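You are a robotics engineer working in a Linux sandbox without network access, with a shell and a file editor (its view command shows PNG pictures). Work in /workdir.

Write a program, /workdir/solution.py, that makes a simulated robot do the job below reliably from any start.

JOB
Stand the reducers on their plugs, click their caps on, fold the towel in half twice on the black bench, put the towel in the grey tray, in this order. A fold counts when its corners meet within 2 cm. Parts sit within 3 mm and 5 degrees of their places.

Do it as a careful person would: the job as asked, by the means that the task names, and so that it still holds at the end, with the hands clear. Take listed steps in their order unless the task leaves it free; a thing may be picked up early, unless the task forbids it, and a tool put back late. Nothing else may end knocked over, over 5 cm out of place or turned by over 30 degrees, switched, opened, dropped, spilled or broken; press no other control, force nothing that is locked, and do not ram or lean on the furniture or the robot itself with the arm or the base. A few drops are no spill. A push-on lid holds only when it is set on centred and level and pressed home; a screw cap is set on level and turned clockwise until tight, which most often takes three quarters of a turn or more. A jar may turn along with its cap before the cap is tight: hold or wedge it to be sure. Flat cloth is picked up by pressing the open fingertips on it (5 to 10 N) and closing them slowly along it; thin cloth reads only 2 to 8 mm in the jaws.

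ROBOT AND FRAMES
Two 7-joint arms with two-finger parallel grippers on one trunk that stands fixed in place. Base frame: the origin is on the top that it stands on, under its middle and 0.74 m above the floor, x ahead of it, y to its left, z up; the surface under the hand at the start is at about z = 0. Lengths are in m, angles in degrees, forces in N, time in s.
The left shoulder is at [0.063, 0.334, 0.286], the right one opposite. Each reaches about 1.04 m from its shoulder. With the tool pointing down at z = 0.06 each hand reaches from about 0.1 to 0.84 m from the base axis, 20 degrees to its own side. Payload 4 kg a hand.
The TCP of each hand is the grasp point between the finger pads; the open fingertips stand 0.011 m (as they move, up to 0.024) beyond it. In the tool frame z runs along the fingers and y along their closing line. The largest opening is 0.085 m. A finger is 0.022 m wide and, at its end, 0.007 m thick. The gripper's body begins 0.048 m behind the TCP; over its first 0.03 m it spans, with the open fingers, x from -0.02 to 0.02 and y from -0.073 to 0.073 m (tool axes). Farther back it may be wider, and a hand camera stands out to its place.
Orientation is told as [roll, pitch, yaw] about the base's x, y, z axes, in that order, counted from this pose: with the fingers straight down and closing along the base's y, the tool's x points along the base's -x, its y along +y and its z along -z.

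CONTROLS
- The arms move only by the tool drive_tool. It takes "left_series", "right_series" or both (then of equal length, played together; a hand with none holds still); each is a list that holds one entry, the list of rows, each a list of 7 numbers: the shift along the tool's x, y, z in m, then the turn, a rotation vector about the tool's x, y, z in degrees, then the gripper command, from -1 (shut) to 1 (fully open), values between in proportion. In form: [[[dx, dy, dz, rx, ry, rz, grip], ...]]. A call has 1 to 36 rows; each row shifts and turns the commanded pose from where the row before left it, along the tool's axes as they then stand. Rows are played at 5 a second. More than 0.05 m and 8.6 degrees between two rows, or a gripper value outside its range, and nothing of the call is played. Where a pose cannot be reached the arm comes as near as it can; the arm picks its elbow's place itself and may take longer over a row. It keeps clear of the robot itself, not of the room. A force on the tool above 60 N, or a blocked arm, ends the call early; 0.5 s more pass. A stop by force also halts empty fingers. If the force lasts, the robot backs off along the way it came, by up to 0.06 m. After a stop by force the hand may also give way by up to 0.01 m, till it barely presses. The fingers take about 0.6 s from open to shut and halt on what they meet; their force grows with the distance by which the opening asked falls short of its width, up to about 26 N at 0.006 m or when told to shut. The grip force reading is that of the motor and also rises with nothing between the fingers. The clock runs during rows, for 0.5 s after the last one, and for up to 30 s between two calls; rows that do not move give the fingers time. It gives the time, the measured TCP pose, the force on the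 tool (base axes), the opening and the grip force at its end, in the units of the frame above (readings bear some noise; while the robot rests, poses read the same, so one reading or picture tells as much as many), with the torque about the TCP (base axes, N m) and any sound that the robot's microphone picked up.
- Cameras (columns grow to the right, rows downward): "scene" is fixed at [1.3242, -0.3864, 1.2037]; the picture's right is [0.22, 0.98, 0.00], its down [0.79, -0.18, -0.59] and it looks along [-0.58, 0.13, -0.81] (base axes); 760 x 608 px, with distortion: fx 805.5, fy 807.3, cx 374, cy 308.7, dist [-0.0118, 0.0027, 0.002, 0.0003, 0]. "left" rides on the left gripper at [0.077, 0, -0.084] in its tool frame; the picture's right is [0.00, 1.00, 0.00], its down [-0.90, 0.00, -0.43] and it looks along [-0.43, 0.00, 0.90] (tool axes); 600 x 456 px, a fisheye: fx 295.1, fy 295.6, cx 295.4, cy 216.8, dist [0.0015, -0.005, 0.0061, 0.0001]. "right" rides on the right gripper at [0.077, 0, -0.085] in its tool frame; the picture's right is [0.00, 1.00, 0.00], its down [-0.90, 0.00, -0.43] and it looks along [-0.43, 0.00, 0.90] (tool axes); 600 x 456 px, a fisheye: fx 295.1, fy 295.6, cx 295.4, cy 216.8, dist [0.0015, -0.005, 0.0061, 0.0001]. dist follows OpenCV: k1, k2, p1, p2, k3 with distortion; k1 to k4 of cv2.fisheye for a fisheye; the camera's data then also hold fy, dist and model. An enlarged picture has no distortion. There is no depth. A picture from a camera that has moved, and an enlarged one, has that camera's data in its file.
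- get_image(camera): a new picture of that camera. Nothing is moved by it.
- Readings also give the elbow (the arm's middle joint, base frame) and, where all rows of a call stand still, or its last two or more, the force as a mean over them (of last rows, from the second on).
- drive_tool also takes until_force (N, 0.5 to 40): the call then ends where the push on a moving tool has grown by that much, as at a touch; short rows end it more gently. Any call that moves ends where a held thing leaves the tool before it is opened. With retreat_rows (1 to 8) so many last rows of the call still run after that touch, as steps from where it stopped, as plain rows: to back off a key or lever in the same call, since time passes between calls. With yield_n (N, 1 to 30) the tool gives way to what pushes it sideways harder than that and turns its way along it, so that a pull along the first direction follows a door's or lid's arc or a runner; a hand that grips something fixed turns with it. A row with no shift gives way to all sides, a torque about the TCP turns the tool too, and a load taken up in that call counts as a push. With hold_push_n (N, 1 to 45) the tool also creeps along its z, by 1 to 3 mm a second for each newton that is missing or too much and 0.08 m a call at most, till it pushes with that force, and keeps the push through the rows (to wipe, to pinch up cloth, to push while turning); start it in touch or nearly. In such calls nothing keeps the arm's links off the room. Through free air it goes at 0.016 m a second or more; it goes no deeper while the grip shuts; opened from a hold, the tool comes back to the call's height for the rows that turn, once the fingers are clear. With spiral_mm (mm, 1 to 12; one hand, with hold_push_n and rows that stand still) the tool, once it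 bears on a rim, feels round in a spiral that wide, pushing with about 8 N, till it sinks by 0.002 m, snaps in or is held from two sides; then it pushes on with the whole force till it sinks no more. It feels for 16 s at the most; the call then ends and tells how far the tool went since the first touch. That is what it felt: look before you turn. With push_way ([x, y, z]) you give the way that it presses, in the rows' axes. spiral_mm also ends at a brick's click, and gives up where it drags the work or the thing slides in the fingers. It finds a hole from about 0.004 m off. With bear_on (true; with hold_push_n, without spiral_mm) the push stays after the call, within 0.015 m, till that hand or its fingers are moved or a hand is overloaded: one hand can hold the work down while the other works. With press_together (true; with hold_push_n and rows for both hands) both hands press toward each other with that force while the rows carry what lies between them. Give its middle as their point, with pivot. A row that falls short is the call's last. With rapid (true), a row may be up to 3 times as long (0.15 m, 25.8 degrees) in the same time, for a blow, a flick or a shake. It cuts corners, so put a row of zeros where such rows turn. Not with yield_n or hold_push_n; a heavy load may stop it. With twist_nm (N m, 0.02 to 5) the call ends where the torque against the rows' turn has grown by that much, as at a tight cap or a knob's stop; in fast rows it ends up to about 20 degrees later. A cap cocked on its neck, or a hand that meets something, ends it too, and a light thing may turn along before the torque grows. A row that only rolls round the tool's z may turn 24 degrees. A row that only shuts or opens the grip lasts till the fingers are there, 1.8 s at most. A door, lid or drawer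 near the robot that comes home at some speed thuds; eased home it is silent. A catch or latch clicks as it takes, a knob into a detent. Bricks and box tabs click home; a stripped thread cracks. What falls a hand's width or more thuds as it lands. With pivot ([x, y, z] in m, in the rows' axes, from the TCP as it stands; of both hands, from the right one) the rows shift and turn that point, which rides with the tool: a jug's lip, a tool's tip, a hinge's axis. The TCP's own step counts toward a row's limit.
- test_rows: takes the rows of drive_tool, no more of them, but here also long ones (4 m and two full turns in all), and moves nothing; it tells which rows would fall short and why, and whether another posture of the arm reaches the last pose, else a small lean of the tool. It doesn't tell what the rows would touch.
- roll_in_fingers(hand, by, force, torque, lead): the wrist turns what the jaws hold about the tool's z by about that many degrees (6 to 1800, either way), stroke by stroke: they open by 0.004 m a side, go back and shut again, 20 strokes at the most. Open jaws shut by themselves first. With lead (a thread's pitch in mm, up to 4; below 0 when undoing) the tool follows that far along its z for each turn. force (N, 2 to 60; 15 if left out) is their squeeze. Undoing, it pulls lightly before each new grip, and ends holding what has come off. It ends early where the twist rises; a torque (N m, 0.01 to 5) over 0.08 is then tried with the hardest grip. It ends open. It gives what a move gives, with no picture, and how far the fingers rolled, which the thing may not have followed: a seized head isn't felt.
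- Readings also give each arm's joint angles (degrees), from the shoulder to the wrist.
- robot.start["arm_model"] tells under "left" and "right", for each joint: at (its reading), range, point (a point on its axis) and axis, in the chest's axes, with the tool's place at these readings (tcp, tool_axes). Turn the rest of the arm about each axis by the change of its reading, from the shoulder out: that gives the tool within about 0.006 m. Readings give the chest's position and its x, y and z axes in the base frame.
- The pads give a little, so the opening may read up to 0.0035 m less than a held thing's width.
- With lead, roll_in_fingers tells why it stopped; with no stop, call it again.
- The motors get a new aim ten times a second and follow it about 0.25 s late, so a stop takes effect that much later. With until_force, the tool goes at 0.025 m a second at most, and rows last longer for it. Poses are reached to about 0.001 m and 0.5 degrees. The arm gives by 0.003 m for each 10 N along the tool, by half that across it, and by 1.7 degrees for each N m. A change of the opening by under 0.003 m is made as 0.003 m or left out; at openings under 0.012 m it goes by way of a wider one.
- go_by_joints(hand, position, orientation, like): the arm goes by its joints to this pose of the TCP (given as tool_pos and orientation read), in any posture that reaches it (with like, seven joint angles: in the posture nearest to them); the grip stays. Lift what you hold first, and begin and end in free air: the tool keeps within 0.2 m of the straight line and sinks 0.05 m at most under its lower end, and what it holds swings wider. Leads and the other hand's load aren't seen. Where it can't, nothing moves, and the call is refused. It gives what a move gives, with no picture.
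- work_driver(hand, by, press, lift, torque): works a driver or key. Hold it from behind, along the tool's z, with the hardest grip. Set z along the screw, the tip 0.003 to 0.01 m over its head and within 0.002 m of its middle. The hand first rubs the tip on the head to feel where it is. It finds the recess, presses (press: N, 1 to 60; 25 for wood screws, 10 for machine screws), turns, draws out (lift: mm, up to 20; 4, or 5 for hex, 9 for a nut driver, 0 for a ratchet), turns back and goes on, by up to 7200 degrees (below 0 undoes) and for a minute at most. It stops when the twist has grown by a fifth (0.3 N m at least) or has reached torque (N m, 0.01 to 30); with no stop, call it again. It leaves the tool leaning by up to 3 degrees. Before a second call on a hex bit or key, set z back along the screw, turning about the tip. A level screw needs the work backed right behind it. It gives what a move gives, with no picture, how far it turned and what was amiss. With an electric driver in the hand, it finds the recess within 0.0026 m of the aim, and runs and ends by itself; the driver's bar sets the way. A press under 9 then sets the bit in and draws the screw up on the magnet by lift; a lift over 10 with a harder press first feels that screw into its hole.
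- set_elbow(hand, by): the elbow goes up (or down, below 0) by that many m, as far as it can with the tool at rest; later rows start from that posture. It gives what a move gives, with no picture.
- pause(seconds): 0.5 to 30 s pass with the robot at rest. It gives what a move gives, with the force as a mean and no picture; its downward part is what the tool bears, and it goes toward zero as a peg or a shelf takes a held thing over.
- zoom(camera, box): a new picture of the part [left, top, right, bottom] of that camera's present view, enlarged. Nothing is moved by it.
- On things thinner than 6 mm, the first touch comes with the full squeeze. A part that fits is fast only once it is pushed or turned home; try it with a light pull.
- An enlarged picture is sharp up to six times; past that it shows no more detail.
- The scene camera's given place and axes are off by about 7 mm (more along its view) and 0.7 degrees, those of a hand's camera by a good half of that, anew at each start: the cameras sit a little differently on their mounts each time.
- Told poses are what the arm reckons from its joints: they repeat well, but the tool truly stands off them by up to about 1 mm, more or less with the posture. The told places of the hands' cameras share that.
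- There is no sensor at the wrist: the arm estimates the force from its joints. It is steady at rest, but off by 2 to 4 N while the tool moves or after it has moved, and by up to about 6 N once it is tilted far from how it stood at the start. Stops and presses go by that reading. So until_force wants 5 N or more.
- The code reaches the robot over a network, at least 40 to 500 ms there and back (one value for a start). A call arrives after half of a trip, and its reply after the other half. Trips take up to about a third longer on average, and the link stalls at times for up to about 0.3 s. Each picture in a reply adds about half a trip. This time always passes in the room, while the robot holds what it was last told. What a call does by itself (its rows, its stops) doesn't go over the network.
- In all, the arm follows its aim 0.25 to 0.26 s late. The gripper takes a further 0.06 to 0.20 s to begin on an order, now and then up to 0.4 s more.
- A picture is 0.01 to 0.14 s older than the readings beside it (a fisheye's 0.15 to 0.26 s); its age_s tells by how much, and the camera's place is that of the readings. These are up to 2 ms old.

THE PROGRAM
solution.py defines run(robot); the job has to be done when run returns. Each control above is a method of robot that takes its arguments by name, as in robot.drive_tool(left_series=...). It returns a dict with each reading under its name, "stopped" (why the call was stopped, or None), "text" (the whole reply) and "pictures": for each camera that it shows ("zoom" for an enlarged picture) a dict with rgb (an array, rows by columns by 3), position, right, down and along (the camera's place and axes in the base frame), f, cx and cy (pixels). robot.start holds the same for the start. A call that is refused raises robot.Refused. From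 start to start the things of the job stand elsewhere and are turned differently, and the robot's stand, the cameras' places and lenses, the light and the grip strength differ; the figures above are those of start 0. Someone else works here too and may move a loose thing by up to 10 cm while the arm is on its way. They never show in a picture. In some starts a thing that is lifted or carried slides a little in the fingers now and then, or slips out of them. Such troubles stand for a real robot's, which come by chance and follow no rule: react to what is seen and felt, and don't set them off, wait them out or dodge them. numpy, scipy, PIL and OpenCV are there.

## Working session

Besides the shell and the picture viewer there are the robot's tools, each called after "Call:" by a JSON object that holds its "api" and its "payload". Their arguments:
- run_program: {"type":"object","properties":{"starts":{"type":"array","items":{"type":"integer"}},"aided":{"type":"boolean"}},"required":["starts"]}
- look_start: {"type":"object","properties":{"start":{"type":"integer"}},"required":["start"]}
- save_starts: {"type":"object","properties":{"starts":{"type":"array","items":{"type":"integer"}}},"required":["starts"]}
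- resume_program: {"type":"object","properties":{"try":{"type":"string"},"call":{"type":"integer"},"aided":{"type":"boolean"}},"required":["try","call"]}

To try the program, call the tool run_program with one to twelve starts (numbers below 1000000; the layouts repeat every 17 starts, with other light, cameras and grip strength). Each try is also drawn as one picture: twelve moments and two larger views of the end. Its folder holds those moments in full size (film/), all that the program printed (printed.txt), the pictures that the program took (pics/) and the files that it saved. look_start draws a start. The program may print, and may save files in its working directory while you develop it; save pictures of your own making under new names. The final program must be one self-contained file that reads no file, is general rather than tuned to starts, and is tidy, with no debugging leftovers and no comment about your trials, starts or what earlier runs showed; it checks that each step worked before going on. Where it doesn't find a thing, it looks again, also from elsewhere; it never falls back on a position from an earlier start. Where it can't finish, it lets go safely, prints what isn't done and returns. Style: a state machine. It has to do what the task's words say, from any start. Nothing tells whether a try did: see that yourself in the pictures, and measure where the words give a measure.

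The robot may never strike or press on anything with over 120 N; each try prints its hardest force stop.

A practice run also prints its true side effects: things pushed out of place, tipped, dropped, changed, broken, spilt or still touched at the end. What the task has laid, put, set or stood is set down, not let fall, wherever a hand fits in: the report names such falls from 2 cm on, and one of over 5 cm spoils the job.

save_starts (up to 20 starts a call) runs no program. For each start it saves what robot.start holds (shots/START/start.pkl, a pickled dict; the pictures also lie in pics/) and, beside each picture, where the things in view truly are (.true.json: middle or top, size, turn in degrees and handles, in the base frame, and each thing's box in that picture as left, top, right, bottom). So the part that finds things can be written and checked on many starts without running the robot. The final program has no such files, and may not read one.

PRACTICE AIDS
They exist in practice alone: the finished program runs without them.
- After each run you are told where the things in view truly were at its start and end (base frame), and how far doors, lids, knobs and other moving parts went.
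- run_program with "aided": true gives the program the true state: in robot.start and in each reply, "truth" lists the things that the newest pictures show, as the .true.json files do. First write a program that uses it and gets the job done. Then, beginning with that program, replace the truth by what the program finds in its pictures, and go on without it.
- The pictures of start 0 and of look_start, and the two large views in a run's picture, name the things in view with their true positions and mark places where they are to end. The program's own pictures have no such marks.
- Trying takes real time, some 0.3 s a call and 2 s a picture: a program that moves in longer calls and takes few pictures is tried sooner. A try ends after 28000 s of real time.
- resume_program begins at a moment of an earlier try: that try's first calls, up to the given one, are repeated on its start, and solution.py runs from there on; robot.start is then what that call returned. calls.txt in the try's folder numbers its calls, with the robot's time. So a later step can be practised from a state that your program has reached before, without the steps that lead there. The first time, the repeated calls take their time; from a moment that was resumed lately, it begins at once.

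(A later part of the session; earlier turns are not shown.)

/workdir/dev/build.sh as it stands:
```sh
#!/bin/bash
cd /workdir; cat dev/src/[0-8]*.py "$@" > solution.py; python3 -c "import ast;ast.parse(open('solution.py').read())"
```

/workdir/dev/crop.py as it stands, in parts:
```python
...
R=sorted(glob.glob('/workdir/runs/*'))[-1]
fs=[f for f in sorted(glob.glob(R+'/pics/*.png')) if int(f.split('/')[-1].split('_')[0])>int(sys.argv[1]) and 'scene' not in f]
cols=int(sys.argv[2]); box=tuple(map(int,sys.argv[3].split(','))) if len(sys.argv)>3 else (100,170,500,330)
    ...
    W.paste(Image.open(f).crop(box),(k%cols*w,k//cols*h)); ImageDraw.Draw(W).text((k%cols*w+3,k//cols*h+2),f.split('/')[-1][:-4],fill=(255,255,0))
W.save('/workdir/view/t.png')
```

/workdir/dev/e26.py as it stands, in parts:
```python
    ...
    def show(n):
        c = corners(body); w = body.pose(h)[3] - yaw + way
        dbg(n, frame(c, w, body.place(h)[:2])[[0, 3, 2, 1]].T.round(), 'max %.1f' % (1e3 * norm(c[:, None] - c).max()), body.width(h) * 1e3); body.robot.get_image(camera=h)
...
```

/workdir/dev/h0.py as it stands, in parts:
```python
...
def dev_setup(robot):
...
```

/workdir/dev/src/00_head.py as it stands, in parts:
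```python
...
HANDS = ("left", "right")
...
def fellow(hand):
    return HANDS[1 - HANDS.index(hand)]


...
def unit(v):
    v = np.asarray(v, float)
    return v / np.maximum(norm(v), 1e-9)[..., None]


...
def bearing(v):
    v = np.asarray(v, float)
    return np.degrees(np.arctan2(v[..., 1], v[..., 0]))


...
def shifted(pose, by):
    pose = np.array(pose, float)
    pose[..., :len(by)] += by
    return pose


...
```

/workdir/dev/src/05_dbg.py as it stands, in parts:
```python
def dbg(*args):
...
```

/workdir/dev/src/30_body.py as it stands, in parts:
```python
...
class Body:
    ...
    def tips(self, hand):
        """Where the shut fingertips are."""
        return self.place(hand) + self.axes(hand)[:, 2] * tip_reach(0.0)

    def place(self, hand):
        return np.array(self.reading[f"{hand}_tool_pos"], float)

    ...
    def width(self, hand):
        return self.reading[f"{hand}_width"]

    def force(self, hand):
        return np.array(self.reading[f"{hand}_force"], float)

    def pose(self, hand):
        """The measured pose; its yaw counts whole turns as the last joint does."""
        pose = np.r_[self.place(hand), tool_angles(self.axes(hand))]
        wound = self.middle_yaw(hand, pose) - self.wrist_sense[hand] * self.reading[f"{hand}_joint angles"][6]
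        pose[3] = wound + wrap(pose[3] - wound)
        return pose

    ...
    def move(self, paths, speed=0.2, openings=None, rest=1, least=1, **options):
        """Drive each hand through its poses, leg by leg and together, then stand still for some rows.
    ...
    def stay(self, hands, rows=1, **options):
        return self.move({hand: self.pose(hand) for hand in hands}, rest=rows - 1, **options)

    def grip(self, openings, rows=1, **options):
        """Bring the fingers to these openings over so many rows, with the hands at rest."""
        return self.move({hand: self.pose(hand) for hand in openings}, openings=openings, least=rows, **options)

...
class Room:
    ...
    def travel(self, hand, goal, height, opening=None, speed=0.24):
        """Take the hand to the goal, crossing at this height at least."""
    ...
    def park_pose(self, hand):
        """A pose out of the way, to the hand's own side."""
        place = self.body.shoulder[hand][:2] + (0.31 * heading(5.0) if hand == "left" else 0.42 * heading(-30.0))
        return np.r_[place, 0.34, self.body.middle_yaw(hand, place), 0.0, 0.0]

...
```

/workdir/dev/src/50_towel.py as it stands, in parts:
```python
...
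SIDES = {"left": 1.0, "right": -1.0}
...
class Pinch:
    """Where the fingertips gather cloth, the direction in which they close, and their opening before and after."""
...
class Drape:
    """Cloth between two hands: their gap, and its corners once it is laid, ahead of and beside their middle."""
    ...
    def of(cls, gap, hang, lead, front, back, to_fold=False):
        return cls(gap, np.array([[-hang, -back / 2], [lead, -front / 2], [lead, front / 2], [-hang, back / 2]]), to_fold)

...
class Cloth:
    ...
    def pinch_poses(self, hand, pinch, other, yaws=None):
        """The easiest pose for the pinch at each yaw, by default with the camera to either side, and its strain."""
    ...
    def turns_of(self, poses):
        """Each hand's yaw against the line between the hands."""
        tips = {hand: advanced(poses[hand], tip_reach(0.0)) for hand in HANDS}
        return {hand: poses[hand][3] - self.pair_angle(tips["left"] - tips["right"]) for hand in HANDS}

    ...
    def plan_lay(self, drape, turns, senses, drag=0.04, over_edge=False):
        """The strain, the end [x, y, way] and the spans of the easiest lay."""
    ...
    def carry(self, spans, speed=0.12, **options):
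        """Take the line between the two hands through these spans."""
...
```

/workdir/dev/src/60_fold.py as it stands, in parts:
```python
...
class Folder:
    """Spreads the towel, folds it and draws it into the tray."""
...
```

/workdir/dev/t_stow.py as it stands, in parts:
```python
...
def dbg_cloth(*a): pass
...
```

```bash
cd /workdir; cat > dev/x1.py <<'E'

def run(robot):
    job = dev_setup(robot); body, room = job.body, job.room
    def shots(what):
        dbg(what, *[x for h in HANDS for x in (h[0], body.pose(h), body.force(h), body.width(h) * 1e3)])
        dbg_cloth(body, what)
        for h in HANDS: robot.get_image(camera=h)
    shots('start')
    body.stay(HANDS, 4, hold_push_n=5.0); shots('pressed')
    body.grip({h: 0.02 for h in HANDS}, rows=3, hold_push_n=5.0, rest=0); shots('20')
    body.grip({h: 0.06 for h in HANDS}, rows=6, hold_push_n=5.0, rest=0); shots('60')
    body.move({h: shifted(body.pose(h), [0, 0, 0.04]) for h in HANDS}, speed=0.1); shots('free')
E
./dev/build.sh dev/h0.py dev/x1.py
```

```text
(no output)
```

Call:
{"api": "resume_program", "payload": {"try": "046_start0", "call": 343, "aided": true}}

```text
start 0: the program ran to its end; ended at 529 s after 20 calls; force stops 0; side effects: none; picture: runs/047_start0/film.png
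truly, at the start (base frame, m): large reducer middle [0.805, -0.401, 0.023], turned -83.0 degrees; large reducer middle [0.718, -0.228, 0.023], turned -55.0 degrees; large reducer middle [0.387, -0.254, 0.023], turned -158.0 degrees; small reducer middle [0.684, -0.306, 0.02], turned 96.0 degrees; small reducer middle [0.812, -0.285, 0.02], turned -21.0 degrees; small reducer middle [0.52, 0.029, 0.02], turned -91.0 degrees; red dust cap middle [0.512, -0.146, 0.006], turned -63.0 degrees; red dust cap middle [0.616, -0.102, 0.006], turned 61.0 degrees; red dust cap middle [0.555, -0.222, 0.006], turned 106.0 degrees; yellow dust cap middle [0.495, -0.305, 0.006], turned 42.0 degrees; yellow dust cap middle [0.421, 0.016, 0.006], turned 32.0 degrees; yellow dust cap middle [0.446, 0.079, 0.006], turned 170.0 degrees; towel middle [0.345, -0.087, 0.021], its own corners [[0.435, -0.16, 0.01], [0.35, -0.189, 0.001], [0.306, -0.098, 0.023], [0.37, 0.016, 0.001]], 27% lying open; black bench top [0.341, -0.225, 0.0], turned 135.0 degrees; towel tray top [0.153, 0.121, 0.004], turned 139.0 degrees; fittings leaflet middle [0.32, -0.529, 0.133], turned 127.0 degrees
truly, at the end (base frame, m): large reducer middle [0.647, -0.485, 0.035], turned -92.0 degrees; large reducer middle [0.541, -0.379, 0.035], turned -62.0 degrees; large reducer middle [0.594, -0.432, 0.035], turned -153.0 degrees; small reducer middle [0.591, -0.328, 0.032], turned 94.0 degrees; small reducer middle [0.697, -0.435, 0.032], turned -20.0 degrees; small reducer middle [0.644, -0.382, 0.032], turned -94.0 degrees; red dust cap middle [0.594, -0.432, 0.054], turned -67.0 degrees; red dust cap middle [0.647, -0.485, 0.054], turned 61.0 degrees; red dust cap middle [0.541, -0.379, 0.054], turned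 122.0 degrees; yellow dust cap middle [0.591, -0.328, 0.049], turned 90.0 degrees; yellow dust cap middle [0.697, -0.435, 0.049], turned 25.0 degrees; yellow dust cap middle [0.644, -0.382, 0.049], turned 135.0 degrees; towel middle [0.395, -0.124, 0.004], its own corners [[0.373, -0.356, 0.014], [0.181, -0.168, 0.001], [0.409, 0.114, 0.001], [0.57, -0.076, 0.001]], 88% lying open; black bench top [0.341, -0.225, 0.0], turned 135.0 degrees; towel tray top [0.153, 0.121, 0.004], turned 139.0 degrees; fittings leaflet middle [0.32, -0.529, 0.133], turned 127.0 degrees
```

```bash
cd /workdir; cat > dev/show.py <<'E'
import sys,glob,cv2,numpy as np
# show.py RUN COLS SCALE cams [box] [from]
R=sorted(glob.glob('/workdir/runs/%s*'%sys.argv[1]))[-1]
cols=int(sys.argv[2]); s=float(sys.argv[3]); cams=sys.argv[4].split(',')
box=tuple(map(int,sys.argv[5].split(','))) if len(sys.argv)>5 and sys.argv[5]!='-' else None
lo=int(sys.argv[6]) if len(sys.argv)>6 else 0; hi=int(sys.argv[7]) if len(sys.argv)>7 else 99999
ims=[]
for f in sorted(glob.glob(R+'/pics/*.png'),key=lambda f:int(f.split('/')[-1].split('_')[0])):
    n,c=f.split('/')[-1][:-4].split('_')
    if c in cams and lo<=int(n)<=hi:
        i=cv2.imread(f)
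        if box: i=i[box[1]:box[3],box[0]:box[2]]
        i=cv2.resize(i,None,fx=s,fy=s,interpolation=cv2.INTER_CUBIC if s>1 else cv2.INTER_AREA); cv2.putText(i,n+c[0],(4,14),0,0.5,(0,255,255)); ims.append(i)
while len(ims)%cols: ims.append(0*ims[0])
cv2.imwrite('/workdir/view/t.png',np.vstack([np.hstack(ims[k:k+cols]) for k in range(0,len(ims),cols)]))
E
cut -c1-260 runs/047_start0/dbg.txt; python3 dev/show.py 047 4 1.0 left,right 120,100,480,340
```

```text
layout 0
start l [0.213 -0.172 0.033 173.1 0.000 -0.200] [-0.300 1.6 -0.100] 3.3 r [0.368 -0.323 0.031 269.8 0.200 2.1] [0.800 0.300 1.2] 2.7
    [start] [[0.368 -0.337 0.026] [0.191 -0.169 0.012] [0.409 0.113 0.001] [0.570 -0.076 0.001]] sides [0.244 0.357 0.248 0.331] diag [0.453 0.390] open 0.840 top 0.040
pressed l [0.213 -0.172 0.026 173.1 0.000 -0.200] [-0.500 3.0 2.3] 3.3 r [0.369 -0.324 0.028 269.8 0.200 2.1] [-0.600 0.700 2.7] 2.7
    [pressed] [[0.368 -0.338 0.023] [0.191 -0.169 0.006] [0.408 0.113 0.001] [0.570 -0.076 0.001]] sides [0.245 0.356 0.249 0.332] diag [0.453 0.390] open 0.840 top 0.035
20 l [0.212 -0.173 0.025 173.0 0.100 -0.300] [-0.800 1.0 4.2] 19.5 r [0.368 -0.324 0.026 269.8 0.200 2.0] [-0.300 0.400 5.6] 20.1
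    [20] [[0.363 -0.346 0.019] [0.192 -0.174 0.008] [0.408 0.113 0.001] [0.570 -0.076 0.001]] sides [0.243 0.359 0.249 0.341] diag [0.462 0.391] open 0.850 top 0.035
60 l [0.213 -0.172 0.020 173.0 -0.200 0.200] [-1.2 1.5 3.2] 60.0 r [0.368 -0.324 0.022 269.9 -0.100 2.1] [-1.5 0.200 2.1] 60.3
    [60] [[0.375 -0.357 0.013] [0.184 -0.165 0.001] [0.409 0.114 0.001] [0.570 -0.076 0.001]] sides [0.271 0.358 0.249 0.342] diag [0.472 0.396] open 0.880 top 0.032
free l [0.213 -0.172 0.059 173.0 -0.200 -0.100] [0.700 1.6 0.100] 60.0 r [0.369 -0.324 0.061 269.9 -0.100 2.1] [0.600 0.900 -0.300] 60.0
    [free] [[0.373 -0.356 0.014] [0.181 -0.168 0.001] [0.409 0.114 0.001] [0.570 -0.076 0.001]] sides [0.269 0.363 0.249 0.343] diag [0.472 0.400] open 0.880 top 0.032
```

View /workdir/view/t.png

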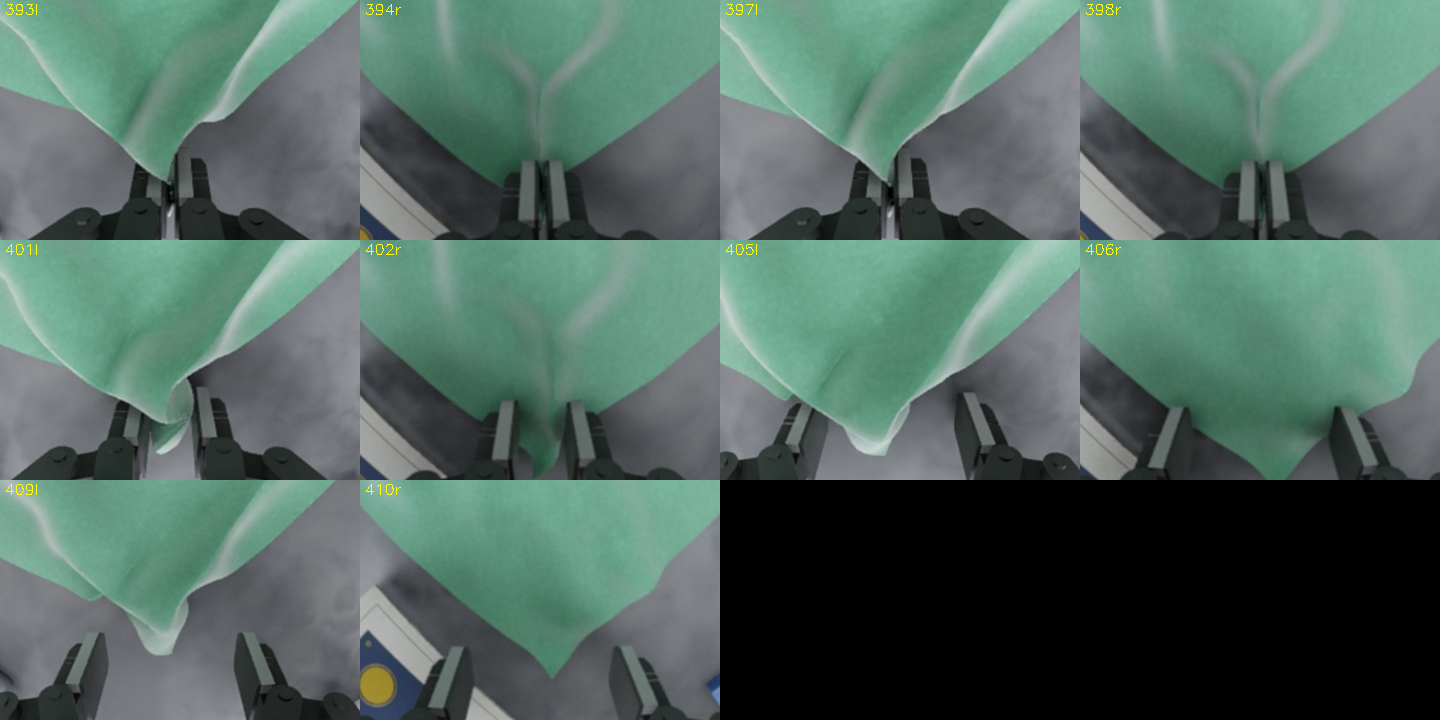

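```bash
cd /workdir; python3 dev/show.py 008 3 0.85 right - 200; grep towel runs/008_start1/dbg.txt | tail -4 | cut -c1-250; grep -n "def pics" -A4 dev/hx.py; for n in 010 011 012 013 020 030; do grep -m1 towel runs/${n}_start1/dbg.txt | cut -c1-200; done
```

```text
214:def pics(body): body.robot.get_image(camera='left'); body.robot.get_image(camera='right')
215-
216-def pinch6(body, W, way, opening=0.044, force=6, over=0.12, rows=5, part=0.013, clear=0.003):
217-    c0 = corners(body)
218-    P = {h: np.r_[w[0], tip_reach(opening) + 0.001, w[1], 0, 0] for h, w in W.items()}
  towel [[0.456 -0.217 0.001] [0.369 -0.261 0.001] [0.374 -0.218 0.033] [0.412 -0.032 0.001]] sides [0.097 0.054 0.193 0.190] diag [0.088 0.233] {'centre': [0.381, -0.154, 0.027], 'top_z': 0.094, 'lie
  towel [[0.501 -0.238 0.001] [0.517 -0.031 0.001] [0.387 -0.187 0.001] [0.304 -0.282 0.007]] sides [0.208 0.203 0.126 0.202] diag [0.125 0.329] {'centre': [0.437, -0.124, 0.012], 'top_z': 0.046, 'lie
  towel [[0.501 -0.238 0.001] [0.517 -0.031 0.001] [0.387 -0.187 0.001] [0.304 -0.282 0.007]] sides [0.208 0.203 0.126 0.202] diag [0.125 0.329] {'centre': [0.437, -0.124, 0.012], 'top_z': 0.046, 'lie
  towel [[0.296 -0.040 0.011] [0.435 0.197 0.001] [0.698 -0.056 -0.079] [0.613 -0.245 0.001]] sides [0.275 0.374 0.222 0.378] diag [0.412 0.476] {'centre': [0.523, -0.022, -0.003], 'top_z': 0.017, 'li
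  towel [[0.701 -0.121 0.011] [0.497 0.087 0.013] [0.241 -0.159 0.005] [0.447 -0.363 0.001]] sides [0.291 0.355 0.290 0.351] diag [0.462 0.453] {'centre': [0.481, -0.132, 0.003], 'top_z': 0.028, 'lies
```

View /workdir/view/t.png

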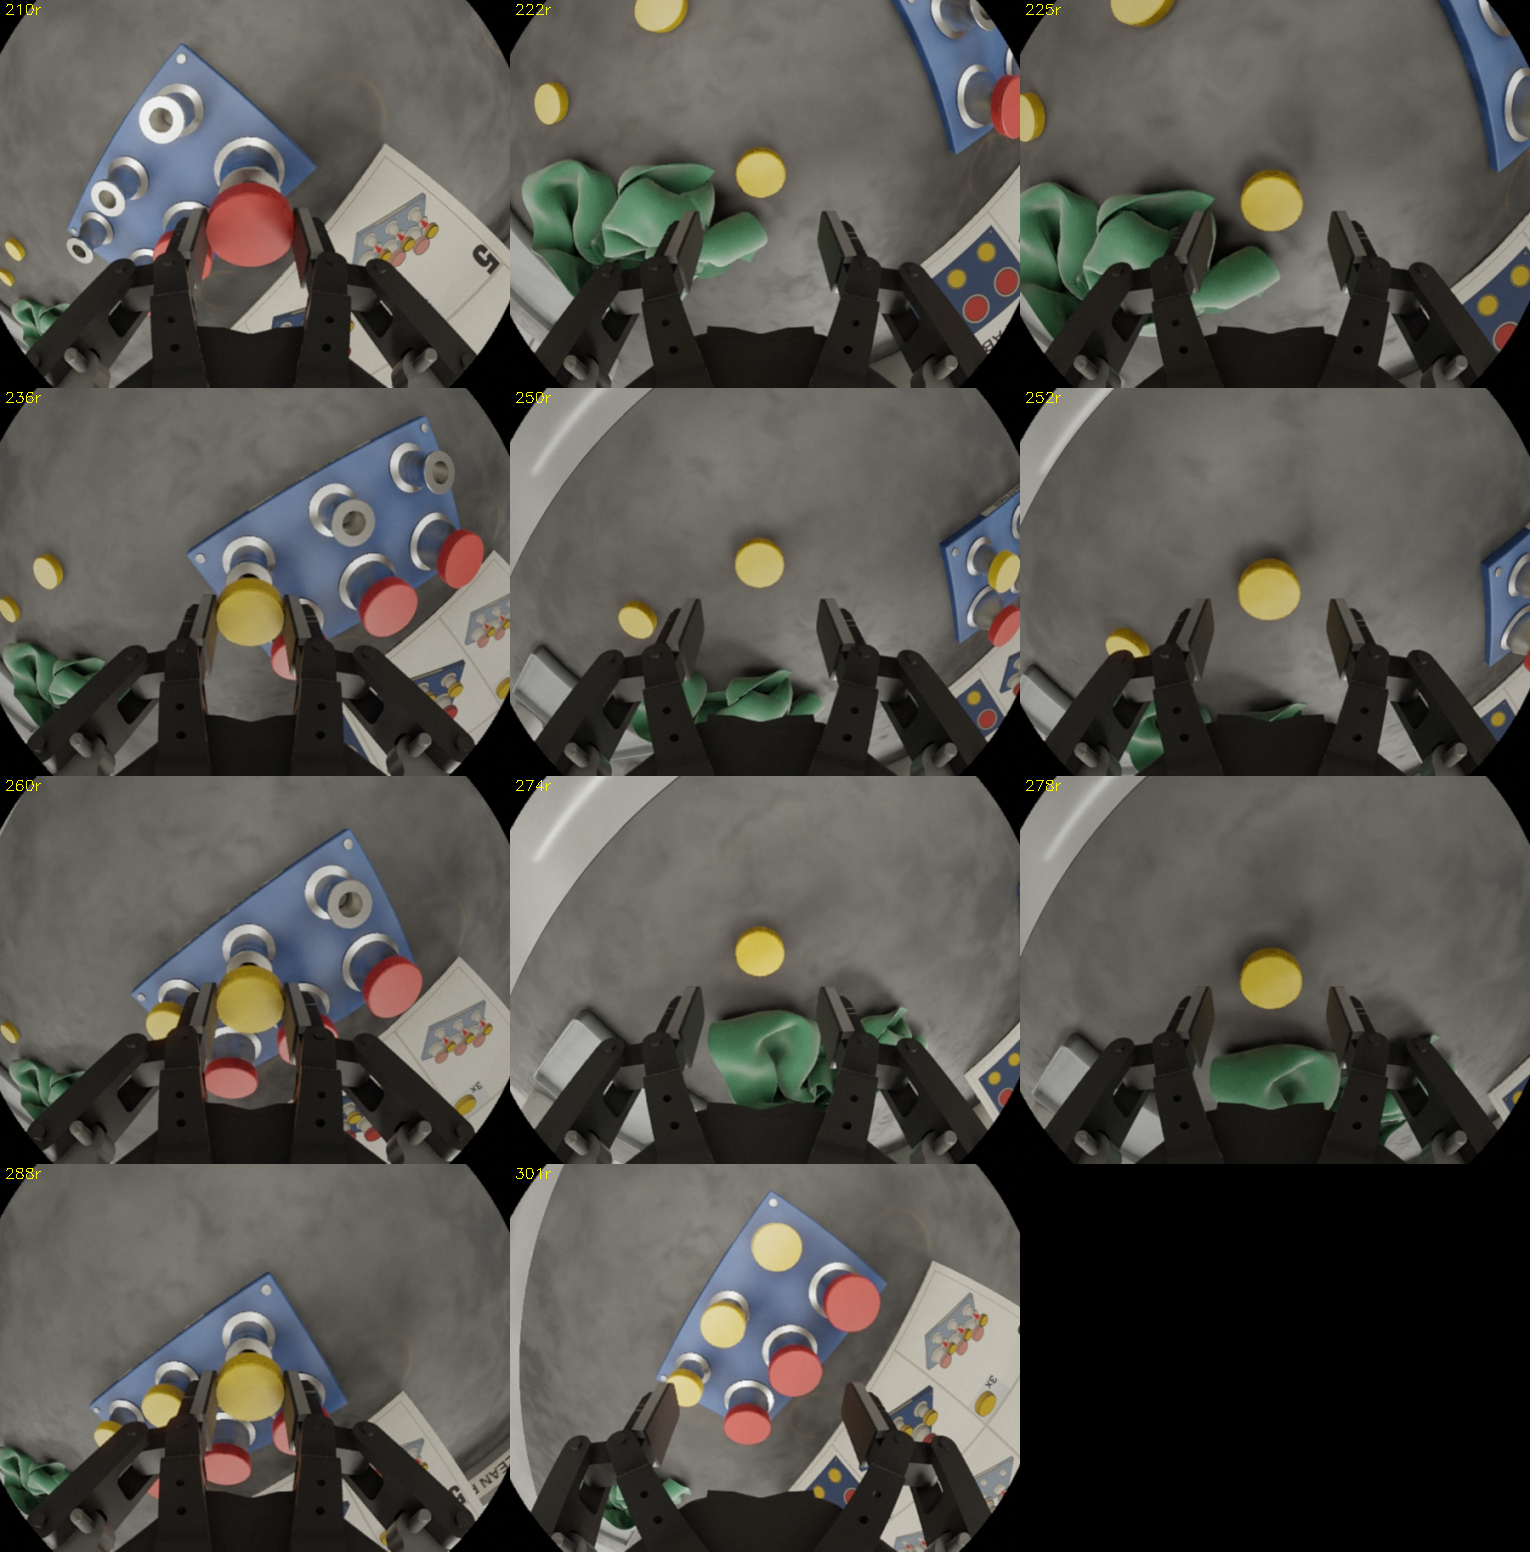

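```bash
cd /workdir; for n in 013 014 015 016 017 018; do echo "## $n calls $(wc -l < runs/${n}_start1/calls.txt)"; grep towel runs/${n}_start1/dbg.txt | sed -n '1p;$p' | sed 's/{.*top_z/top/' | cut -c1-230; ls runs/${n}_start1/pics/*right.png | tail -1; done; python3 - <<'E'
import cv2,numpy as np,glob
ims=[]
for n in ('013','014','015','016'):
    f=sorted(glob.glob('/workdir/runs/%s_start1/pics/*right.png'%n))[-1]
    i=cv2.imread(f)[:330,60:540]; cv2.putText(i,n,(5,15),0,0.5,(0,255,255)); ims.append(i)
cv2.imwrite('/workdir/view/t.png',np.vstack([np.hstack(ims[:2]),np.hstack(ims[2:])]))
E
```

```text
## 013 calls 423
  towel [[0.296 -0.040 0.011] [0.435 0.197 0.001] [0.698 -0.056 -0.079] [0.613 -0.245 0.001]] sides [0.275 0.374 0.222 0.378] diag [0.412 0.476] top': 0.017, 'lies_open': 0.84}
  towel [[0.296 -0.040 0.011] [0.435 0.197 0.001] [0.698 -0.056 -0.079] [0.613 -0.245 0.001]] sides [0.275 0.374 0.222 0.378] diag [0.412 0.476] top': 0.017, 'lies_open': 0.84}
runs/013_start1/pics/470_right.png
## 014 calls 338
  towel [[0.203 -0.206 0.013] [0.382 0.000 0.021] [0.612 -0.248 0.010] [0.484 -0.416 0.012]] sides [0.273 0.338 0.211 0.351] diag [0.411 0.428] top': 0.032, 'lies_open': 0.86}
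  towel [[0.670 -0.071 0.001] [0.472 0.092 0.002] [0.280 -0.204 0.006] [0.411 -0.303 0.001]] sides [0.256 0.353 0.164 0.348] diag [0.412 0.400] top': 0.035, 'lies_open': 0.83}
runs/014_start1/pics/386_right.png
## 015 calls 360
  towel [[0.666 -0.065 0.002] [0.478 0.070 0.012] [0.235 -0.171 0.017] [0.416 -0.306 0.001]] sides [0.232 0.342 0.226 0.347] diag [0.444 0.381] top': 0.023, 'lies_open': 0.85}
  towel [[0.460 -0.007 0.001] [0.499 0.074 0.001] [0.309 -0.097 0.004] [0.259 -0.176 0.001]] sides [0.090 0.256 0.094 0.263] diag [0.176 0.347] top': 0.05, 'lies_open': 0.5}
runs/015_start1/pics/410_right.png
## 016 calls 365
  towel [[0.653 -0.053 0.009] [0.477 0.081 0.011] [0.247 -0.178 0.018] [0.435 -0.303 0.001]] sides [0.221 0.346 0.226 0.332] diag [0.425 0.386] top': 0.028, 'lies_open': 0.85}
  towel [[0.550 -0.283 0.014] [0.408 -0.086 0.008] [0.249 -0.199 0.013] [0.451 -0.358 0.001]] sides [0.243 0.195 0.257 0.125] diag [0.313 0.275] top': 0.036, 'lies_open': 0.5}
runs/016_start1/pics/416_right.png
## 017 calls 365
  towel [[0.229 -0.182 0.009] [0.351 0.018 0.005] [0.624 -0.241 0.001] [0.476 -0.424 0.013]] sides [0.234 0.376 0.236 0.346] diag [0.399 0.459] top': 0.035, 'lies_open': 0.81}
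  towel [[0.638 -0.158 0.012] [0.507 0.045 0.020] [0.310 -0.227 0.009] [0.542 -0.377 0.001]] sides [0.242 0.336 0.276 0.239] diag [0.335 0.424] top': 0.03, 'lies_open': 0.81}
runs/017_start1/pics/413_right.png
## 018 calls 390
  towel [[0.608 -0.183 0.014] [0.489 0.037 0.019] [0.269 -0.193 0.013] [0.482 -0.373 0.013]] sides [0.250 0.318 0.279 0.228] diag [0.339 0.410] top': 0.033, 'lies_open': 0.82}
  towel [[0.712 -0.109 0.001] [0.507 0.099 0.001] [0.230 -0.169 0.005] [0.434 -0.372 0.001]] sides [0.292 0.385 0.288 0.383] diag [0.486 0.477] top': 0.01, 'lies_open': 1.0}
runs/018_start1/pics/441_right.png
```

View /workdir/view/t.png

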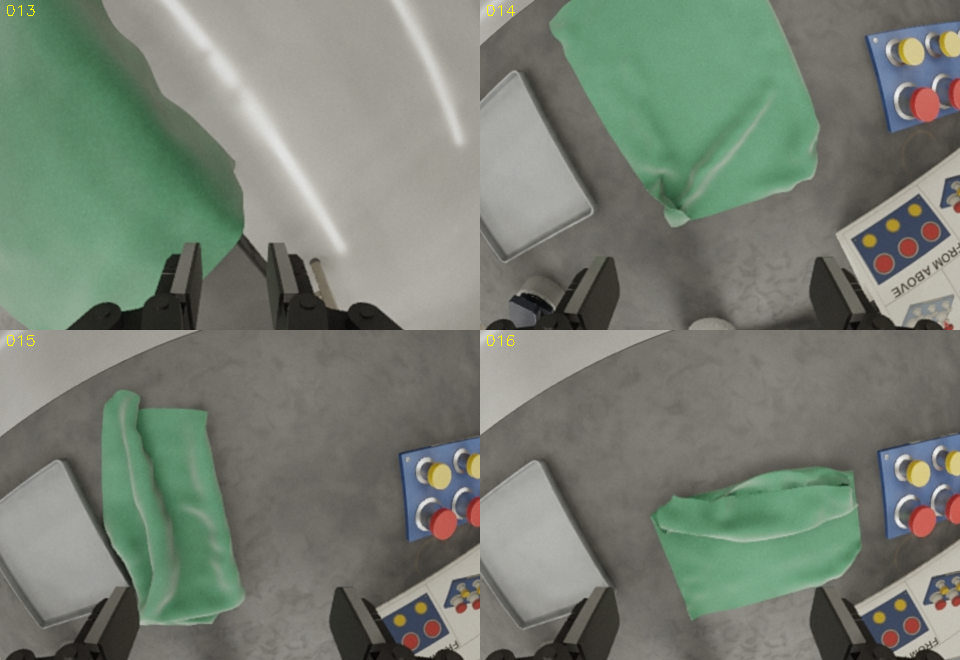

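```bash
cd /workdir; sed 's/{.*top_z/top/' runs/018_start1/dbg.txt | cut -c1-200; tail -22 runs/018_start1/solution.py | cut -c1-200 | grep -n "take\|stretch\|grip" ; python3 dev/show.py 018 4 0.75 left,right 60,0,540,330 400; python3 dev/show.py 017 1 0.75 right 60,0,540,330 412; cp view/t.png view/a.png;  python3 dev/show.py 018 3 0.75 left,right 60,0,540,330 400; python3 -c "
import cv2,numpy as np
a=cv2.imread('view/a.png');t=cv2.imread('view/t.png');t[-a.shape[0]:,-a.shape[1]:]=a;cv2.imwrite('view/t.png',t)"
```

```text
577.9 (108) shut l [0.322 -0.225 0.025 100.7 0.300 0.100] F [0.700 0.500 7.3] w1.3  
587.4 (124) shut r [0.481 -0.371 0.025 188.9 0.200 0.200] F [-3.2 3.3 8.9] w2.0  
  towel [[0.608 -0.183 0.014] [0.489 0.037 0.019] [0.269 -0.193 0.013] [0.482 -0.373 0.013]] sides [0.250 0.318 0.279 0.228] diag [0.339 0.410] top': 0.033, 'lies_open': 0.82}
  towel [[0.608 -0.183 0.014] [0.489 0.037 0.020] [0.269 -0.193 0.013] [0.482 -0.373 0.013]] sides [0.250 0.318 0.279 0.228] diag [0.339 0.410] top': 0.033, 'lies_open': 0.82}
  towel [[0.608 -0.183 0.014] [0.489 0.037 0.020] [0.269 -0.193 0.013] [0.482 -0.373 0.013]] sides [0.250 0.318 0.279 0.228] diag [0.339 0.410] top': 0.033, 'lies_open': 0.82}
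139.9 0.277
593.6 (141) duo l [0.454 0.055 0.423 95.6 -0.100 0.200] F [-0.900 -1.2 -0.800] w1.3 r [0.645 -0.139 0.423 183.9 10.2 -0.198] F [0.400 1.1 1.3] w2.0  
594.8 (143) duo l [0.451 0.057 0.424 96.2 0.200 -0.100] F [2.7 -3.9 0.300] w1.3 r [0.648 -0.144 0.424 184.1 9.6 5.2] F [-1.0 3.6 2.3] w2.0  
gap 0.273
596.9 (148) duo l [0.518 0.119 0.413 95.6 0.100 -0.200] F [-0.200 0.200 -1.6] w1.3 r [0.704 -0.080 0.412 184.2 20.2 5.0] F [0.200 0.400 2.0] w2.0  
  towel [[0.770 -0.093 0.035] [0.553 0.072 0.004] [0.518 0.120 0.391] [0.713 -0.077 0.389]] sides [0.274 0.392 0.277 0.359] diag [0.485 0.443] top': 0.402, 'lies_open': 0.1}
602.9 (162) duo l [0.236 -0.164 0.030 95.7 -0.200 0.200] F [2.0 -0.700 0.500] w0.5 r [0.429 -0.359 0.033 184.1 0.000 -0.200] F [0.600 1.0 0.500] w2.0  
  towel [[0.712 -0.109 0.001] [0.507 0.099 0.001] [0.235 -0.164 0.005] [0.430 -0.359 0.009]] sides [0.292 0.378 0.276 0.377] diag [0.480 0.464] top': 0.017, 'lies_open': 0.99}
  towel [[0.712 -0.109 0.001] [0.507 0.099 0.001] [0.235 -0.164 0.005] [0.430 -0.359 0.009]] sides [0.292 0.378 0.276 0.377] diag [0.480 0.464] top': 0.017, 'lies_open': 0.99}
  towel [[0.712 -0.109 0.001] [0.507 0.099 0.001] [0.235 -0.163 0.006] [0.430 -0.359 0.009]] sides [0.292 0.378 0.276 0.377] diag [0.480 0.464] top': 0.018, 'lies_open': 0.99}
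  towel [[0.712 -0.109 0.001] [0.507 0.099 0.001] [0.230 -0.169 0.005] [0.434 -0.372 0.001]] sides [0.292 0.385 0.288 0.383] diag [0.486 0.477] top': 0.01, 'lies_open': 1.0}
7:    P = take(body, {'left': 2})
9:    P = take(body, {'right': 3}); P['left'] = body.pose('left')
15:    gap = stretch(body, gap, lambda g: leg(uv(-0.42, 0.36), 135, 0.4, g))
20:    body.grip({h: 0.02 for h in HANDS})
```

View /workdir/view/t.png

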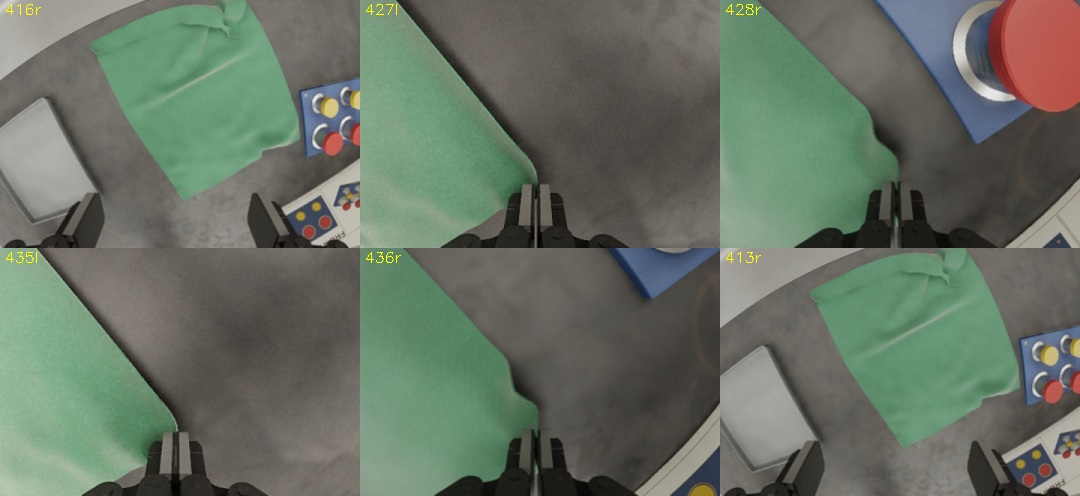

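```bash
cd /workdir; cat > dev/xl.py <<'E'

class X:
    def __init__(self, robot):
        self.robot = robot
        self.job = dev_setup(robot); self.body, self.room = self.job.body, self.job.room
        self.f = Folder(self.body, self.room); self.cloth = self.f.cloth
    def corners(self):
        r = self.robot.get_image(camera='scene')
        return np.array([x for x in r['truth'] if x['name'] == 'towel'][0]['own_corners'])
    def state(self, what, hands=HANDS):
        b = self.body
        dbg(what, *[x for h in hands for x in (h[0], b.tips(h), b.force(h), b.width(h) * 1e3)], b.reading['stopped'])
    def shots(self, what, hands=HANDS):
        self.state(what, hands)
        for h in hands[1:]: self.robot.get_image(camera=h)
        dbg_cloth(self.body, what, hands[0])
    def bis(self, c, k): return unit(unit(c[k - 1, :2] - c[k, :2]) + unit(c[(k + 1) % 4, :2] - c[k, :2]))
    def pose(self, hand, place, closing, opening, level=0.002, other=None):
        p = Pinch(np.array(place[:2]), closing, opening, level=level)
        return min(self.cloth.pinch_poses(hand, p, self.room.park_pose(fellow(hand)) if other is None else other), key=lambda o: o[1])[0]
    def down(self, poses, opening, force=6.0, **k):
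        b = self.body
        for h in poses: self.room.travel(h, shifted(poses[h], [0, 0, 0.045]), 0.07, opening)
        b.move(poses, speed=0.08)
        b.stay(poses, 4, hold_push_n=force, **k)
    def up(self, hands, by=0.05):
        self.body.move({h: shifted(self.body.pose(h), [0, 0, by]) for h in hands}, speed=0.1)
    def slide(self, moves, force, speed=0.04):
        self.body.move({h: shifted(self.body.pose(h), v) for h, v in moves.items()}, speed=speed, hold_push_n=force, rest=0)
E
cat > dev/x2.py <<'E'

def run(robot):
    x = X(robot); body, room = x.body, x.room
    body.stay(HANDS, 4, hold_push_n=5.0)
    body.grip({h: 0.02 for h in HANDS}, rows=3, hold_push_n=5.0, rest=0)
    body.grip({h: 0.06 for h in HANDS}, rows=6, hold_push_n=5.0, rest=0)
    x.up(HANDS); x.shots('free')
    c = x.corners()
    # iron both corners of the leading edge outward at once
    B = {'left': 1, 'right': 0}
    edge = unit(c[1, :2] - c[0, :2]); back = unit(c[2, :2] - c[1, :2] + c[3, :2] - c[0, :2])
    for rep, (a, b) in enumerate(((0.07, 0.02), (0.06, 0.05))):
        c = x.corners()
        P = {h: x.pose(h, c[k, :2] - SIDES[h] * a * edge + b * back, bearing(edge), 0.0) for h, k in B.items()}
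        x.down(P, 0.0, 5.0); x.shots('down')
        x.slide({h: (SIDES[h] * a * edge - (b - 0.005) * back * rep) * 1.3 for h in B}, 5.0); x.shots('slid')
        x.up(HANDS); x.shots('free')
    dbg_cloth(body, 'end')
E
./dev/build.sh dev/h0.py dev/xl.py dev/x2.py
```

```text
(no output)
```

Call:
{"api": "resume_program", "payload": {"try": "046_start0", "call": 343, "aided": true}}

```text
start 0: the program ran to its end; ended at 555 s after 35 calls; force stops 0; side effects: none; picture: runs/048_start0/film.png
truly, at the start (base frame, m): large reducer middle [0.805, -0.401, 0.023], turned -83.0 degrees; large reducer middle [0.718, -0.228, 0.023], turned -55.0 degrees; large reducer middle [0.387, -0.254, 0.023], turned -158.0 degrees; small reducer middle [0.684, -0.306, 0.02], turned 96.0 degrees; small reducer middle [0.812, -0.285, 0.02], turned -21.0 degrees; small reducer middle [0.52, 0.029, 0.02], turned -91.0 degrees; red dust cap middle [0.512, -0.146, 0.006], turned -63.0 degrees; red dust cap middle [0.616, -0.102, 0.006], turned 61.0 degrees; red dust cap middle [0.555, -0.222, 0.006], turned 106.0 degrees; yellow dust cap middle [0.495, -0.305, 0.006], turned 42.0 degrees; yellow dust cap middle [0.421, 0.016, 0.006], turned 32.0 degrees; yellow dust cap middle [0.446, 0.079, 0.006], turned 170.0 degrees; towel middle [0.345, -0.087, 0.021], its own corners [[0.435, -0.16, 0.01], [0.35, -0.189, 0.001], [0.306, -0.098, 0.023], [0.37, 0.016, 0.001]], 27% lying open; black bench top [0.341, -0.225, 0.0], turned 135.0 degrees; towel tray top [0.153, 0.121, 0.004], turned 139.0 degrees; fittings leaflet middle [0.32, -0.529, 0.133], turned 127.0 degrees
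truly, at the end (base frame, m): large reducer middle [0.647, -0.485, 0.035], turned -92.0 degrees; large reducer middle [0.541, -0.379, 0.035], turned -62.0 degrees; large reducer middle [0.594, -0.432, 0.035], turned -153.0 degrees; small reducer middle [0.591, -0.328, 0.032], turned 94.0 degrees; small reducer middle [0.697, -0.435, 0.032], turned -20.0 degrees; small reducer middle [0.644, -0.382, 0.032], turned -94.0 degrees; red dust cap middle [0.594, -0.432, 0.054], turned -67.0 degrees; red dust cap middle [0.647, -0.485, 0.054], turned 61.0 degrees; red dust cap middle [0.541, -0.379, 0.054], turned 122.0 degrees; yellow dust cap middle [0.591, -0.328, 0.049], turned 90.0 degrees; yellow dust cap middle [0.697, -0.435, 0.049], turned 25.0 degrees; yellow dust cap middle [0.644, -0.382, 0.049], turned 135.0 degrees; towel middle [0.38, -0.179, 0.002], its own corners [[0.351, -0.402, 0.014], [0.142, -0.223, 0.001], [0.404, 0.061, 0.001], [0.558, -0.13, 0.001]], 94% lying open; black bench top [0.341, -0.225, 0.0], turned 135.0 degrees; towel tray top [0.153, 0.121, 0.004], turned 139.0 degrees; fittings leaflet middle [0.32, -0.529, 0.133], turned 127.0 degrees
```

```bash
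cd /workdir; cut -c1-230 runs/048_start0/dbg.txt; python3 dev/show.py 048 6 0.7 left,right 120,60,480,340
```

```text
layout 0
free l [0.213 -0.172 0.045] [-0.300 0.800 -0.800] 60.0 r [0.367 -0.323 0.048] [-0.400 -0.800 0.700] 60.0 None
    [free] [[0.371 -0.357 0.014] [0.180 -0.172 0.001] [0.410 0.115 0.001] [0.570 -0.076 0.001]] sides [0.266 0.368 0.249 0.345] diag [0.474 0.402] open 0.880 top 0.032
down l [0.242 -0.206 0.001] [-0.300 3.2 5.4] 0.000 r [0.334 -0.292 0.002] [-0.200 -0.500 5.6] 0.000 None
    [down] [[0.370 -0.357 0.015] [0.169 -0.174 0.007] [0.410 0.115 0.001] [0.570 -0.076 0.001]] sides [0.272 0.376 0.249 0.345] diag [0.474 0.413] open 0.920 top 0.022
slid l [0.180 -0.144 0.002] [2.3 -1.4 4.1] 0.000 r [0.398 -0.354 0.002] [-3.6 4.0 7.5] 0.000 None
    [slid] [[0.368 -0.362 0.002] [0.157 -0.148 0.001] [0.411 0.110 0.001] [0.572 -0.078 0.001]] sides [0.301 0.362 0.248 0.350] diag [0.474 0.421] open 0.930 top 0.014
free l [0.178 -0.142 0.049] [0.400 2.0 -1.2] 0.000 r [0.399 -0.356 0.050] [0.900 0.000 0.000] 0.000 None
    [free] [[0.359 -0.360 0.011] [0.156 -0.158 0.001] [0.412 0.111 0.001] [0.572 -0.078 0.001]] sides [0.287 0.371 0.248 0.354] diag [0.474 0.424] open 0.940 top 0.014
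down l [0.230 -0.161 0.001] [-1.1 2.3 5.4] 0.000 r [0.346 -0.278 0.001] [-1.0 -0.200 6.1] 0.000 None
    [down] [[0.359 -0.360 0.011] [0.156 -0.158 0.002] [0.412 0.111 0.001] [0.572 -0.078 0.001]] sides [0.287 0.371 0.248 0.354] diag [0.474 0.424] open 0.940 top 0.014
slid l [0.140 -0.153 -0.000] [3.8 1.3 5.8] 0.000 r [0.368 -0.380 0.002] [-0.100 1.4 4.6] 0.000 None
    [slid] [[0.352 -0.401 0.014] [0.142 -0.223 0.001] [0.404 0.061 0.001] [0.558 -0.130 0.001]] sides [0.276 0.386 0.245 0.341] diag [0.465 0.426] open 0.940 top 0.017
free l [0.139 -0.153 0.049] [0.000 2.2 -0.900] 0.000 r [0.367 -0.379 0.051] [0.700 0.000 0.000] 0.000 None
    [free] [[0.351 -0.402 0.014] [0.142 -0.223 0.001] [0.404 0.061 0.001] [0.558 -0.130 0.001]] sides [0.275 0.386 0.245 0.342] diag [0.466 0.426] open 0.940 top 0.017
    [end] [[0.351 -0.402 0.014] [0.142 -0.223 0.001] [0.404 0.061 0.001] [0.558 -0.130 0.001]] sides [0.275 0.386 0.245 0.342] diag [0.466 0.426] open 0.940 top 0.017
```

View /workdir/view/t.png

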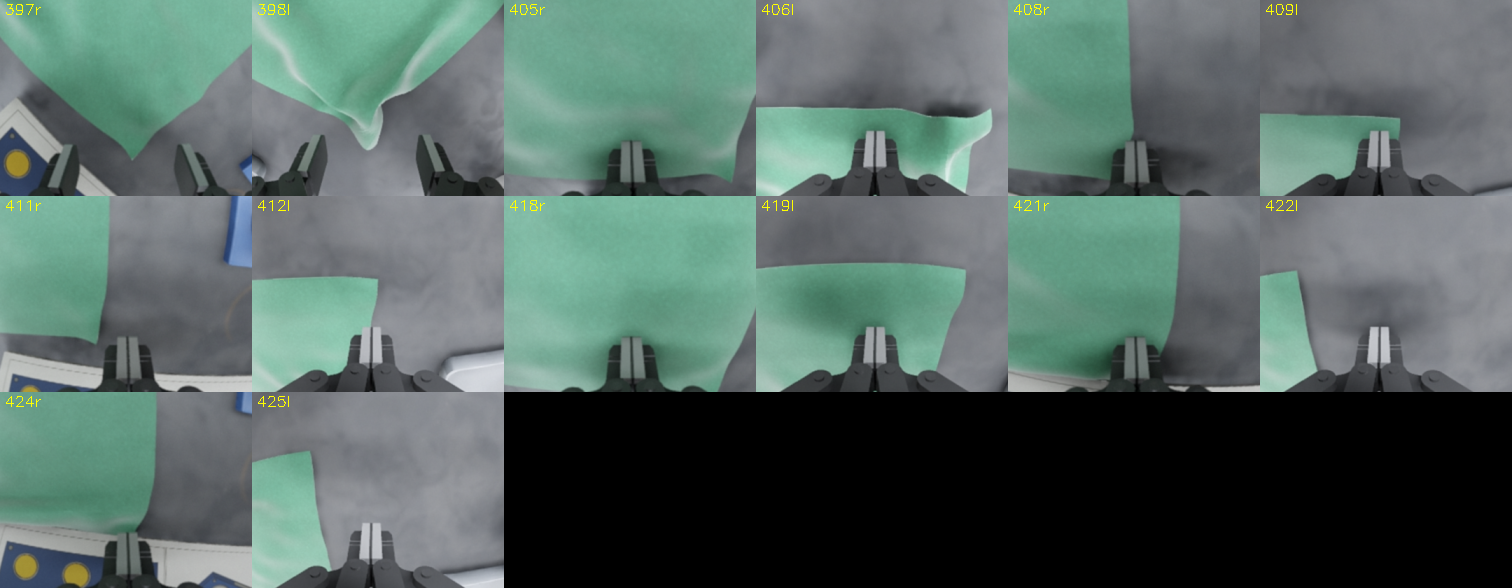

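```bash
cd /workdir; cat > dev/x3.py <<'E'

def run(robot):
    x = X(robot); body, room, cloth = x.body, x.room, x.cloth
    cloth.hands = list(HANDS); cloth.turns = cloth.turns_of({h: body.pose(h) for h in HANDS})
    drape = Drape.of(cloth.span()[4] + 0.006, 0.373, 0.02, 0.29, 0.29)
    cost, end, spans = cloth.plan_lay(drape, cloth.turns, [1], over_edge=True)
    dbg(cost, end, spans)
    span = cloth.span()
    cloth.carry([np.r_[span[:2], 0.3, span[3], spans[0, 4]], spans[0]], speed=0.14, rest=4)
    dbg_cloth(body, 'hang')
    robot.zoom(camera='scene', box=[400, 150, 650, 400])
    cloth.carry(spans[1]); dbg_cloth(body, 'low')
    for s in (0.7, 0.8, 0.9, 1.0):
        cloth.carry(spans[1] + s * (spans[3] - spans[1]), speed=0.08, rest=0); dbg_cloth(body, 'in')
        robot.zoom(camera='scene', box=[400, 200, 600, 400])
E
./dev/build.sh dev/h0.py dev/xl.py dev/x3.py
```

```text
(no output)
```

Call:
{"api": "resume_program", "payload": {"try": "046_start0", "call": 343, "aided": true}}

```text
start 0: the program ran to its end; ended at 541 s after 18 calls; force stops 0; side effects: glass cloth is still touched; picture: runs/049_start0/film.png
truly, at the start (base frame, m): large reducer middle [0.805, -0.401, 0.023], turned -83.0 degrees; large reducer middle [0.718, -0.228, 0.023], turned -55.0 degrees; large reducer middle [0.387, -0.254, 0.023], turned -158.0 degrees; small reducer middle [0.684, -0.306, 0.02], turned 96.0 degrees; small reducer middle [0.812, -0.285, 0.02], turned -21.0 degrees; small reducer middle [0.52, 0.029, 0.02], turned -91.0 degrees; red dust cap middle [0.512, -0.146, 0.006], turned -63.0 degrees; red dust cap middle [0.616, -0.102, 0.006], turned 61.0 degrees; red dust cap middle [0.555, -0.222, 0.006], turned 106.0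 degrees; yellow dust cap middle [0.495, -0.305, 0.006], turned 42.0 degrees; yellow dust cap middle [0.421, 0.016, 0.006], turned 32.0 degrees; yellow dust cap middle [0.446, 0.079, 0.006], turned 170.0 degrees; towel middle [0.345, -0.087, 0.021], its own corners [[0.435, -0.16, 0.01], [0.35, -0.189, 0.001], [0.306, -0.098, 0.023], [0.37, 0.016, 0.001]], 27% lying open; black bench top [0.341, -0.225, 0.0], turned 135.0 degrees; towel tray top [0.153, 0.121, 0.004], turned 139.0 degrees; fittings leaflet middle [0.32, -0.529, 0.133], turned 127.0 degrees
truly, at the end (base frame, m): large reducer middle [0.647, -0.485, 0.035], turned -92.0 degrees; large reducer middle [0.541, -0.379, 0.035], turned -62.0 degrees; large reducer middle [0.594, -0.432, 0.035], turned -153.0 degrees; small reducer middle [0.591, -0.328, 0.032], turned 94.0 degrees; small reducer middle [0.697, -0.435, 0.032], turned -20.0 degrees; small reducer middle [0.644, -0.382, 0.032], turned -94.0 degrees; red dust cap middle [0.594, -0.432, 0.054], turned -67.0 degrees; red dust cap middle [0.647, -0.485, 0.054], turned 61.0 degrees; red dust cap middle [0.541, -0.379, 0.054], turned 122.0 degrees; yellow dust cap middle [0.591, -0.328, 0.049], turned 90.0 degrees; yellow dust cap middle [0.697, -0.435, 0.049], turned 25.0 degrees; yellow dust cap middle [0.644, -0.382, 0.049], turned 135.0 degrees; towel middle [0.37, -0.091, 0.004], its own corners [[0.338, -0.307, 0.027], [0.158, -0.133, 0.01], [0.415, 0.125, 0.001], [0.589, -0.051, 0.02]], 82% lying open; black bench top [0.341, -0.225, 0.0], turned 135.0 degrees; towel tray top [0.153, 0.121, 0.004], turned 139.0 degrees; fittings leaflet middle [0.32, -0.529, 0.133], turned 127.0 degrees
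```

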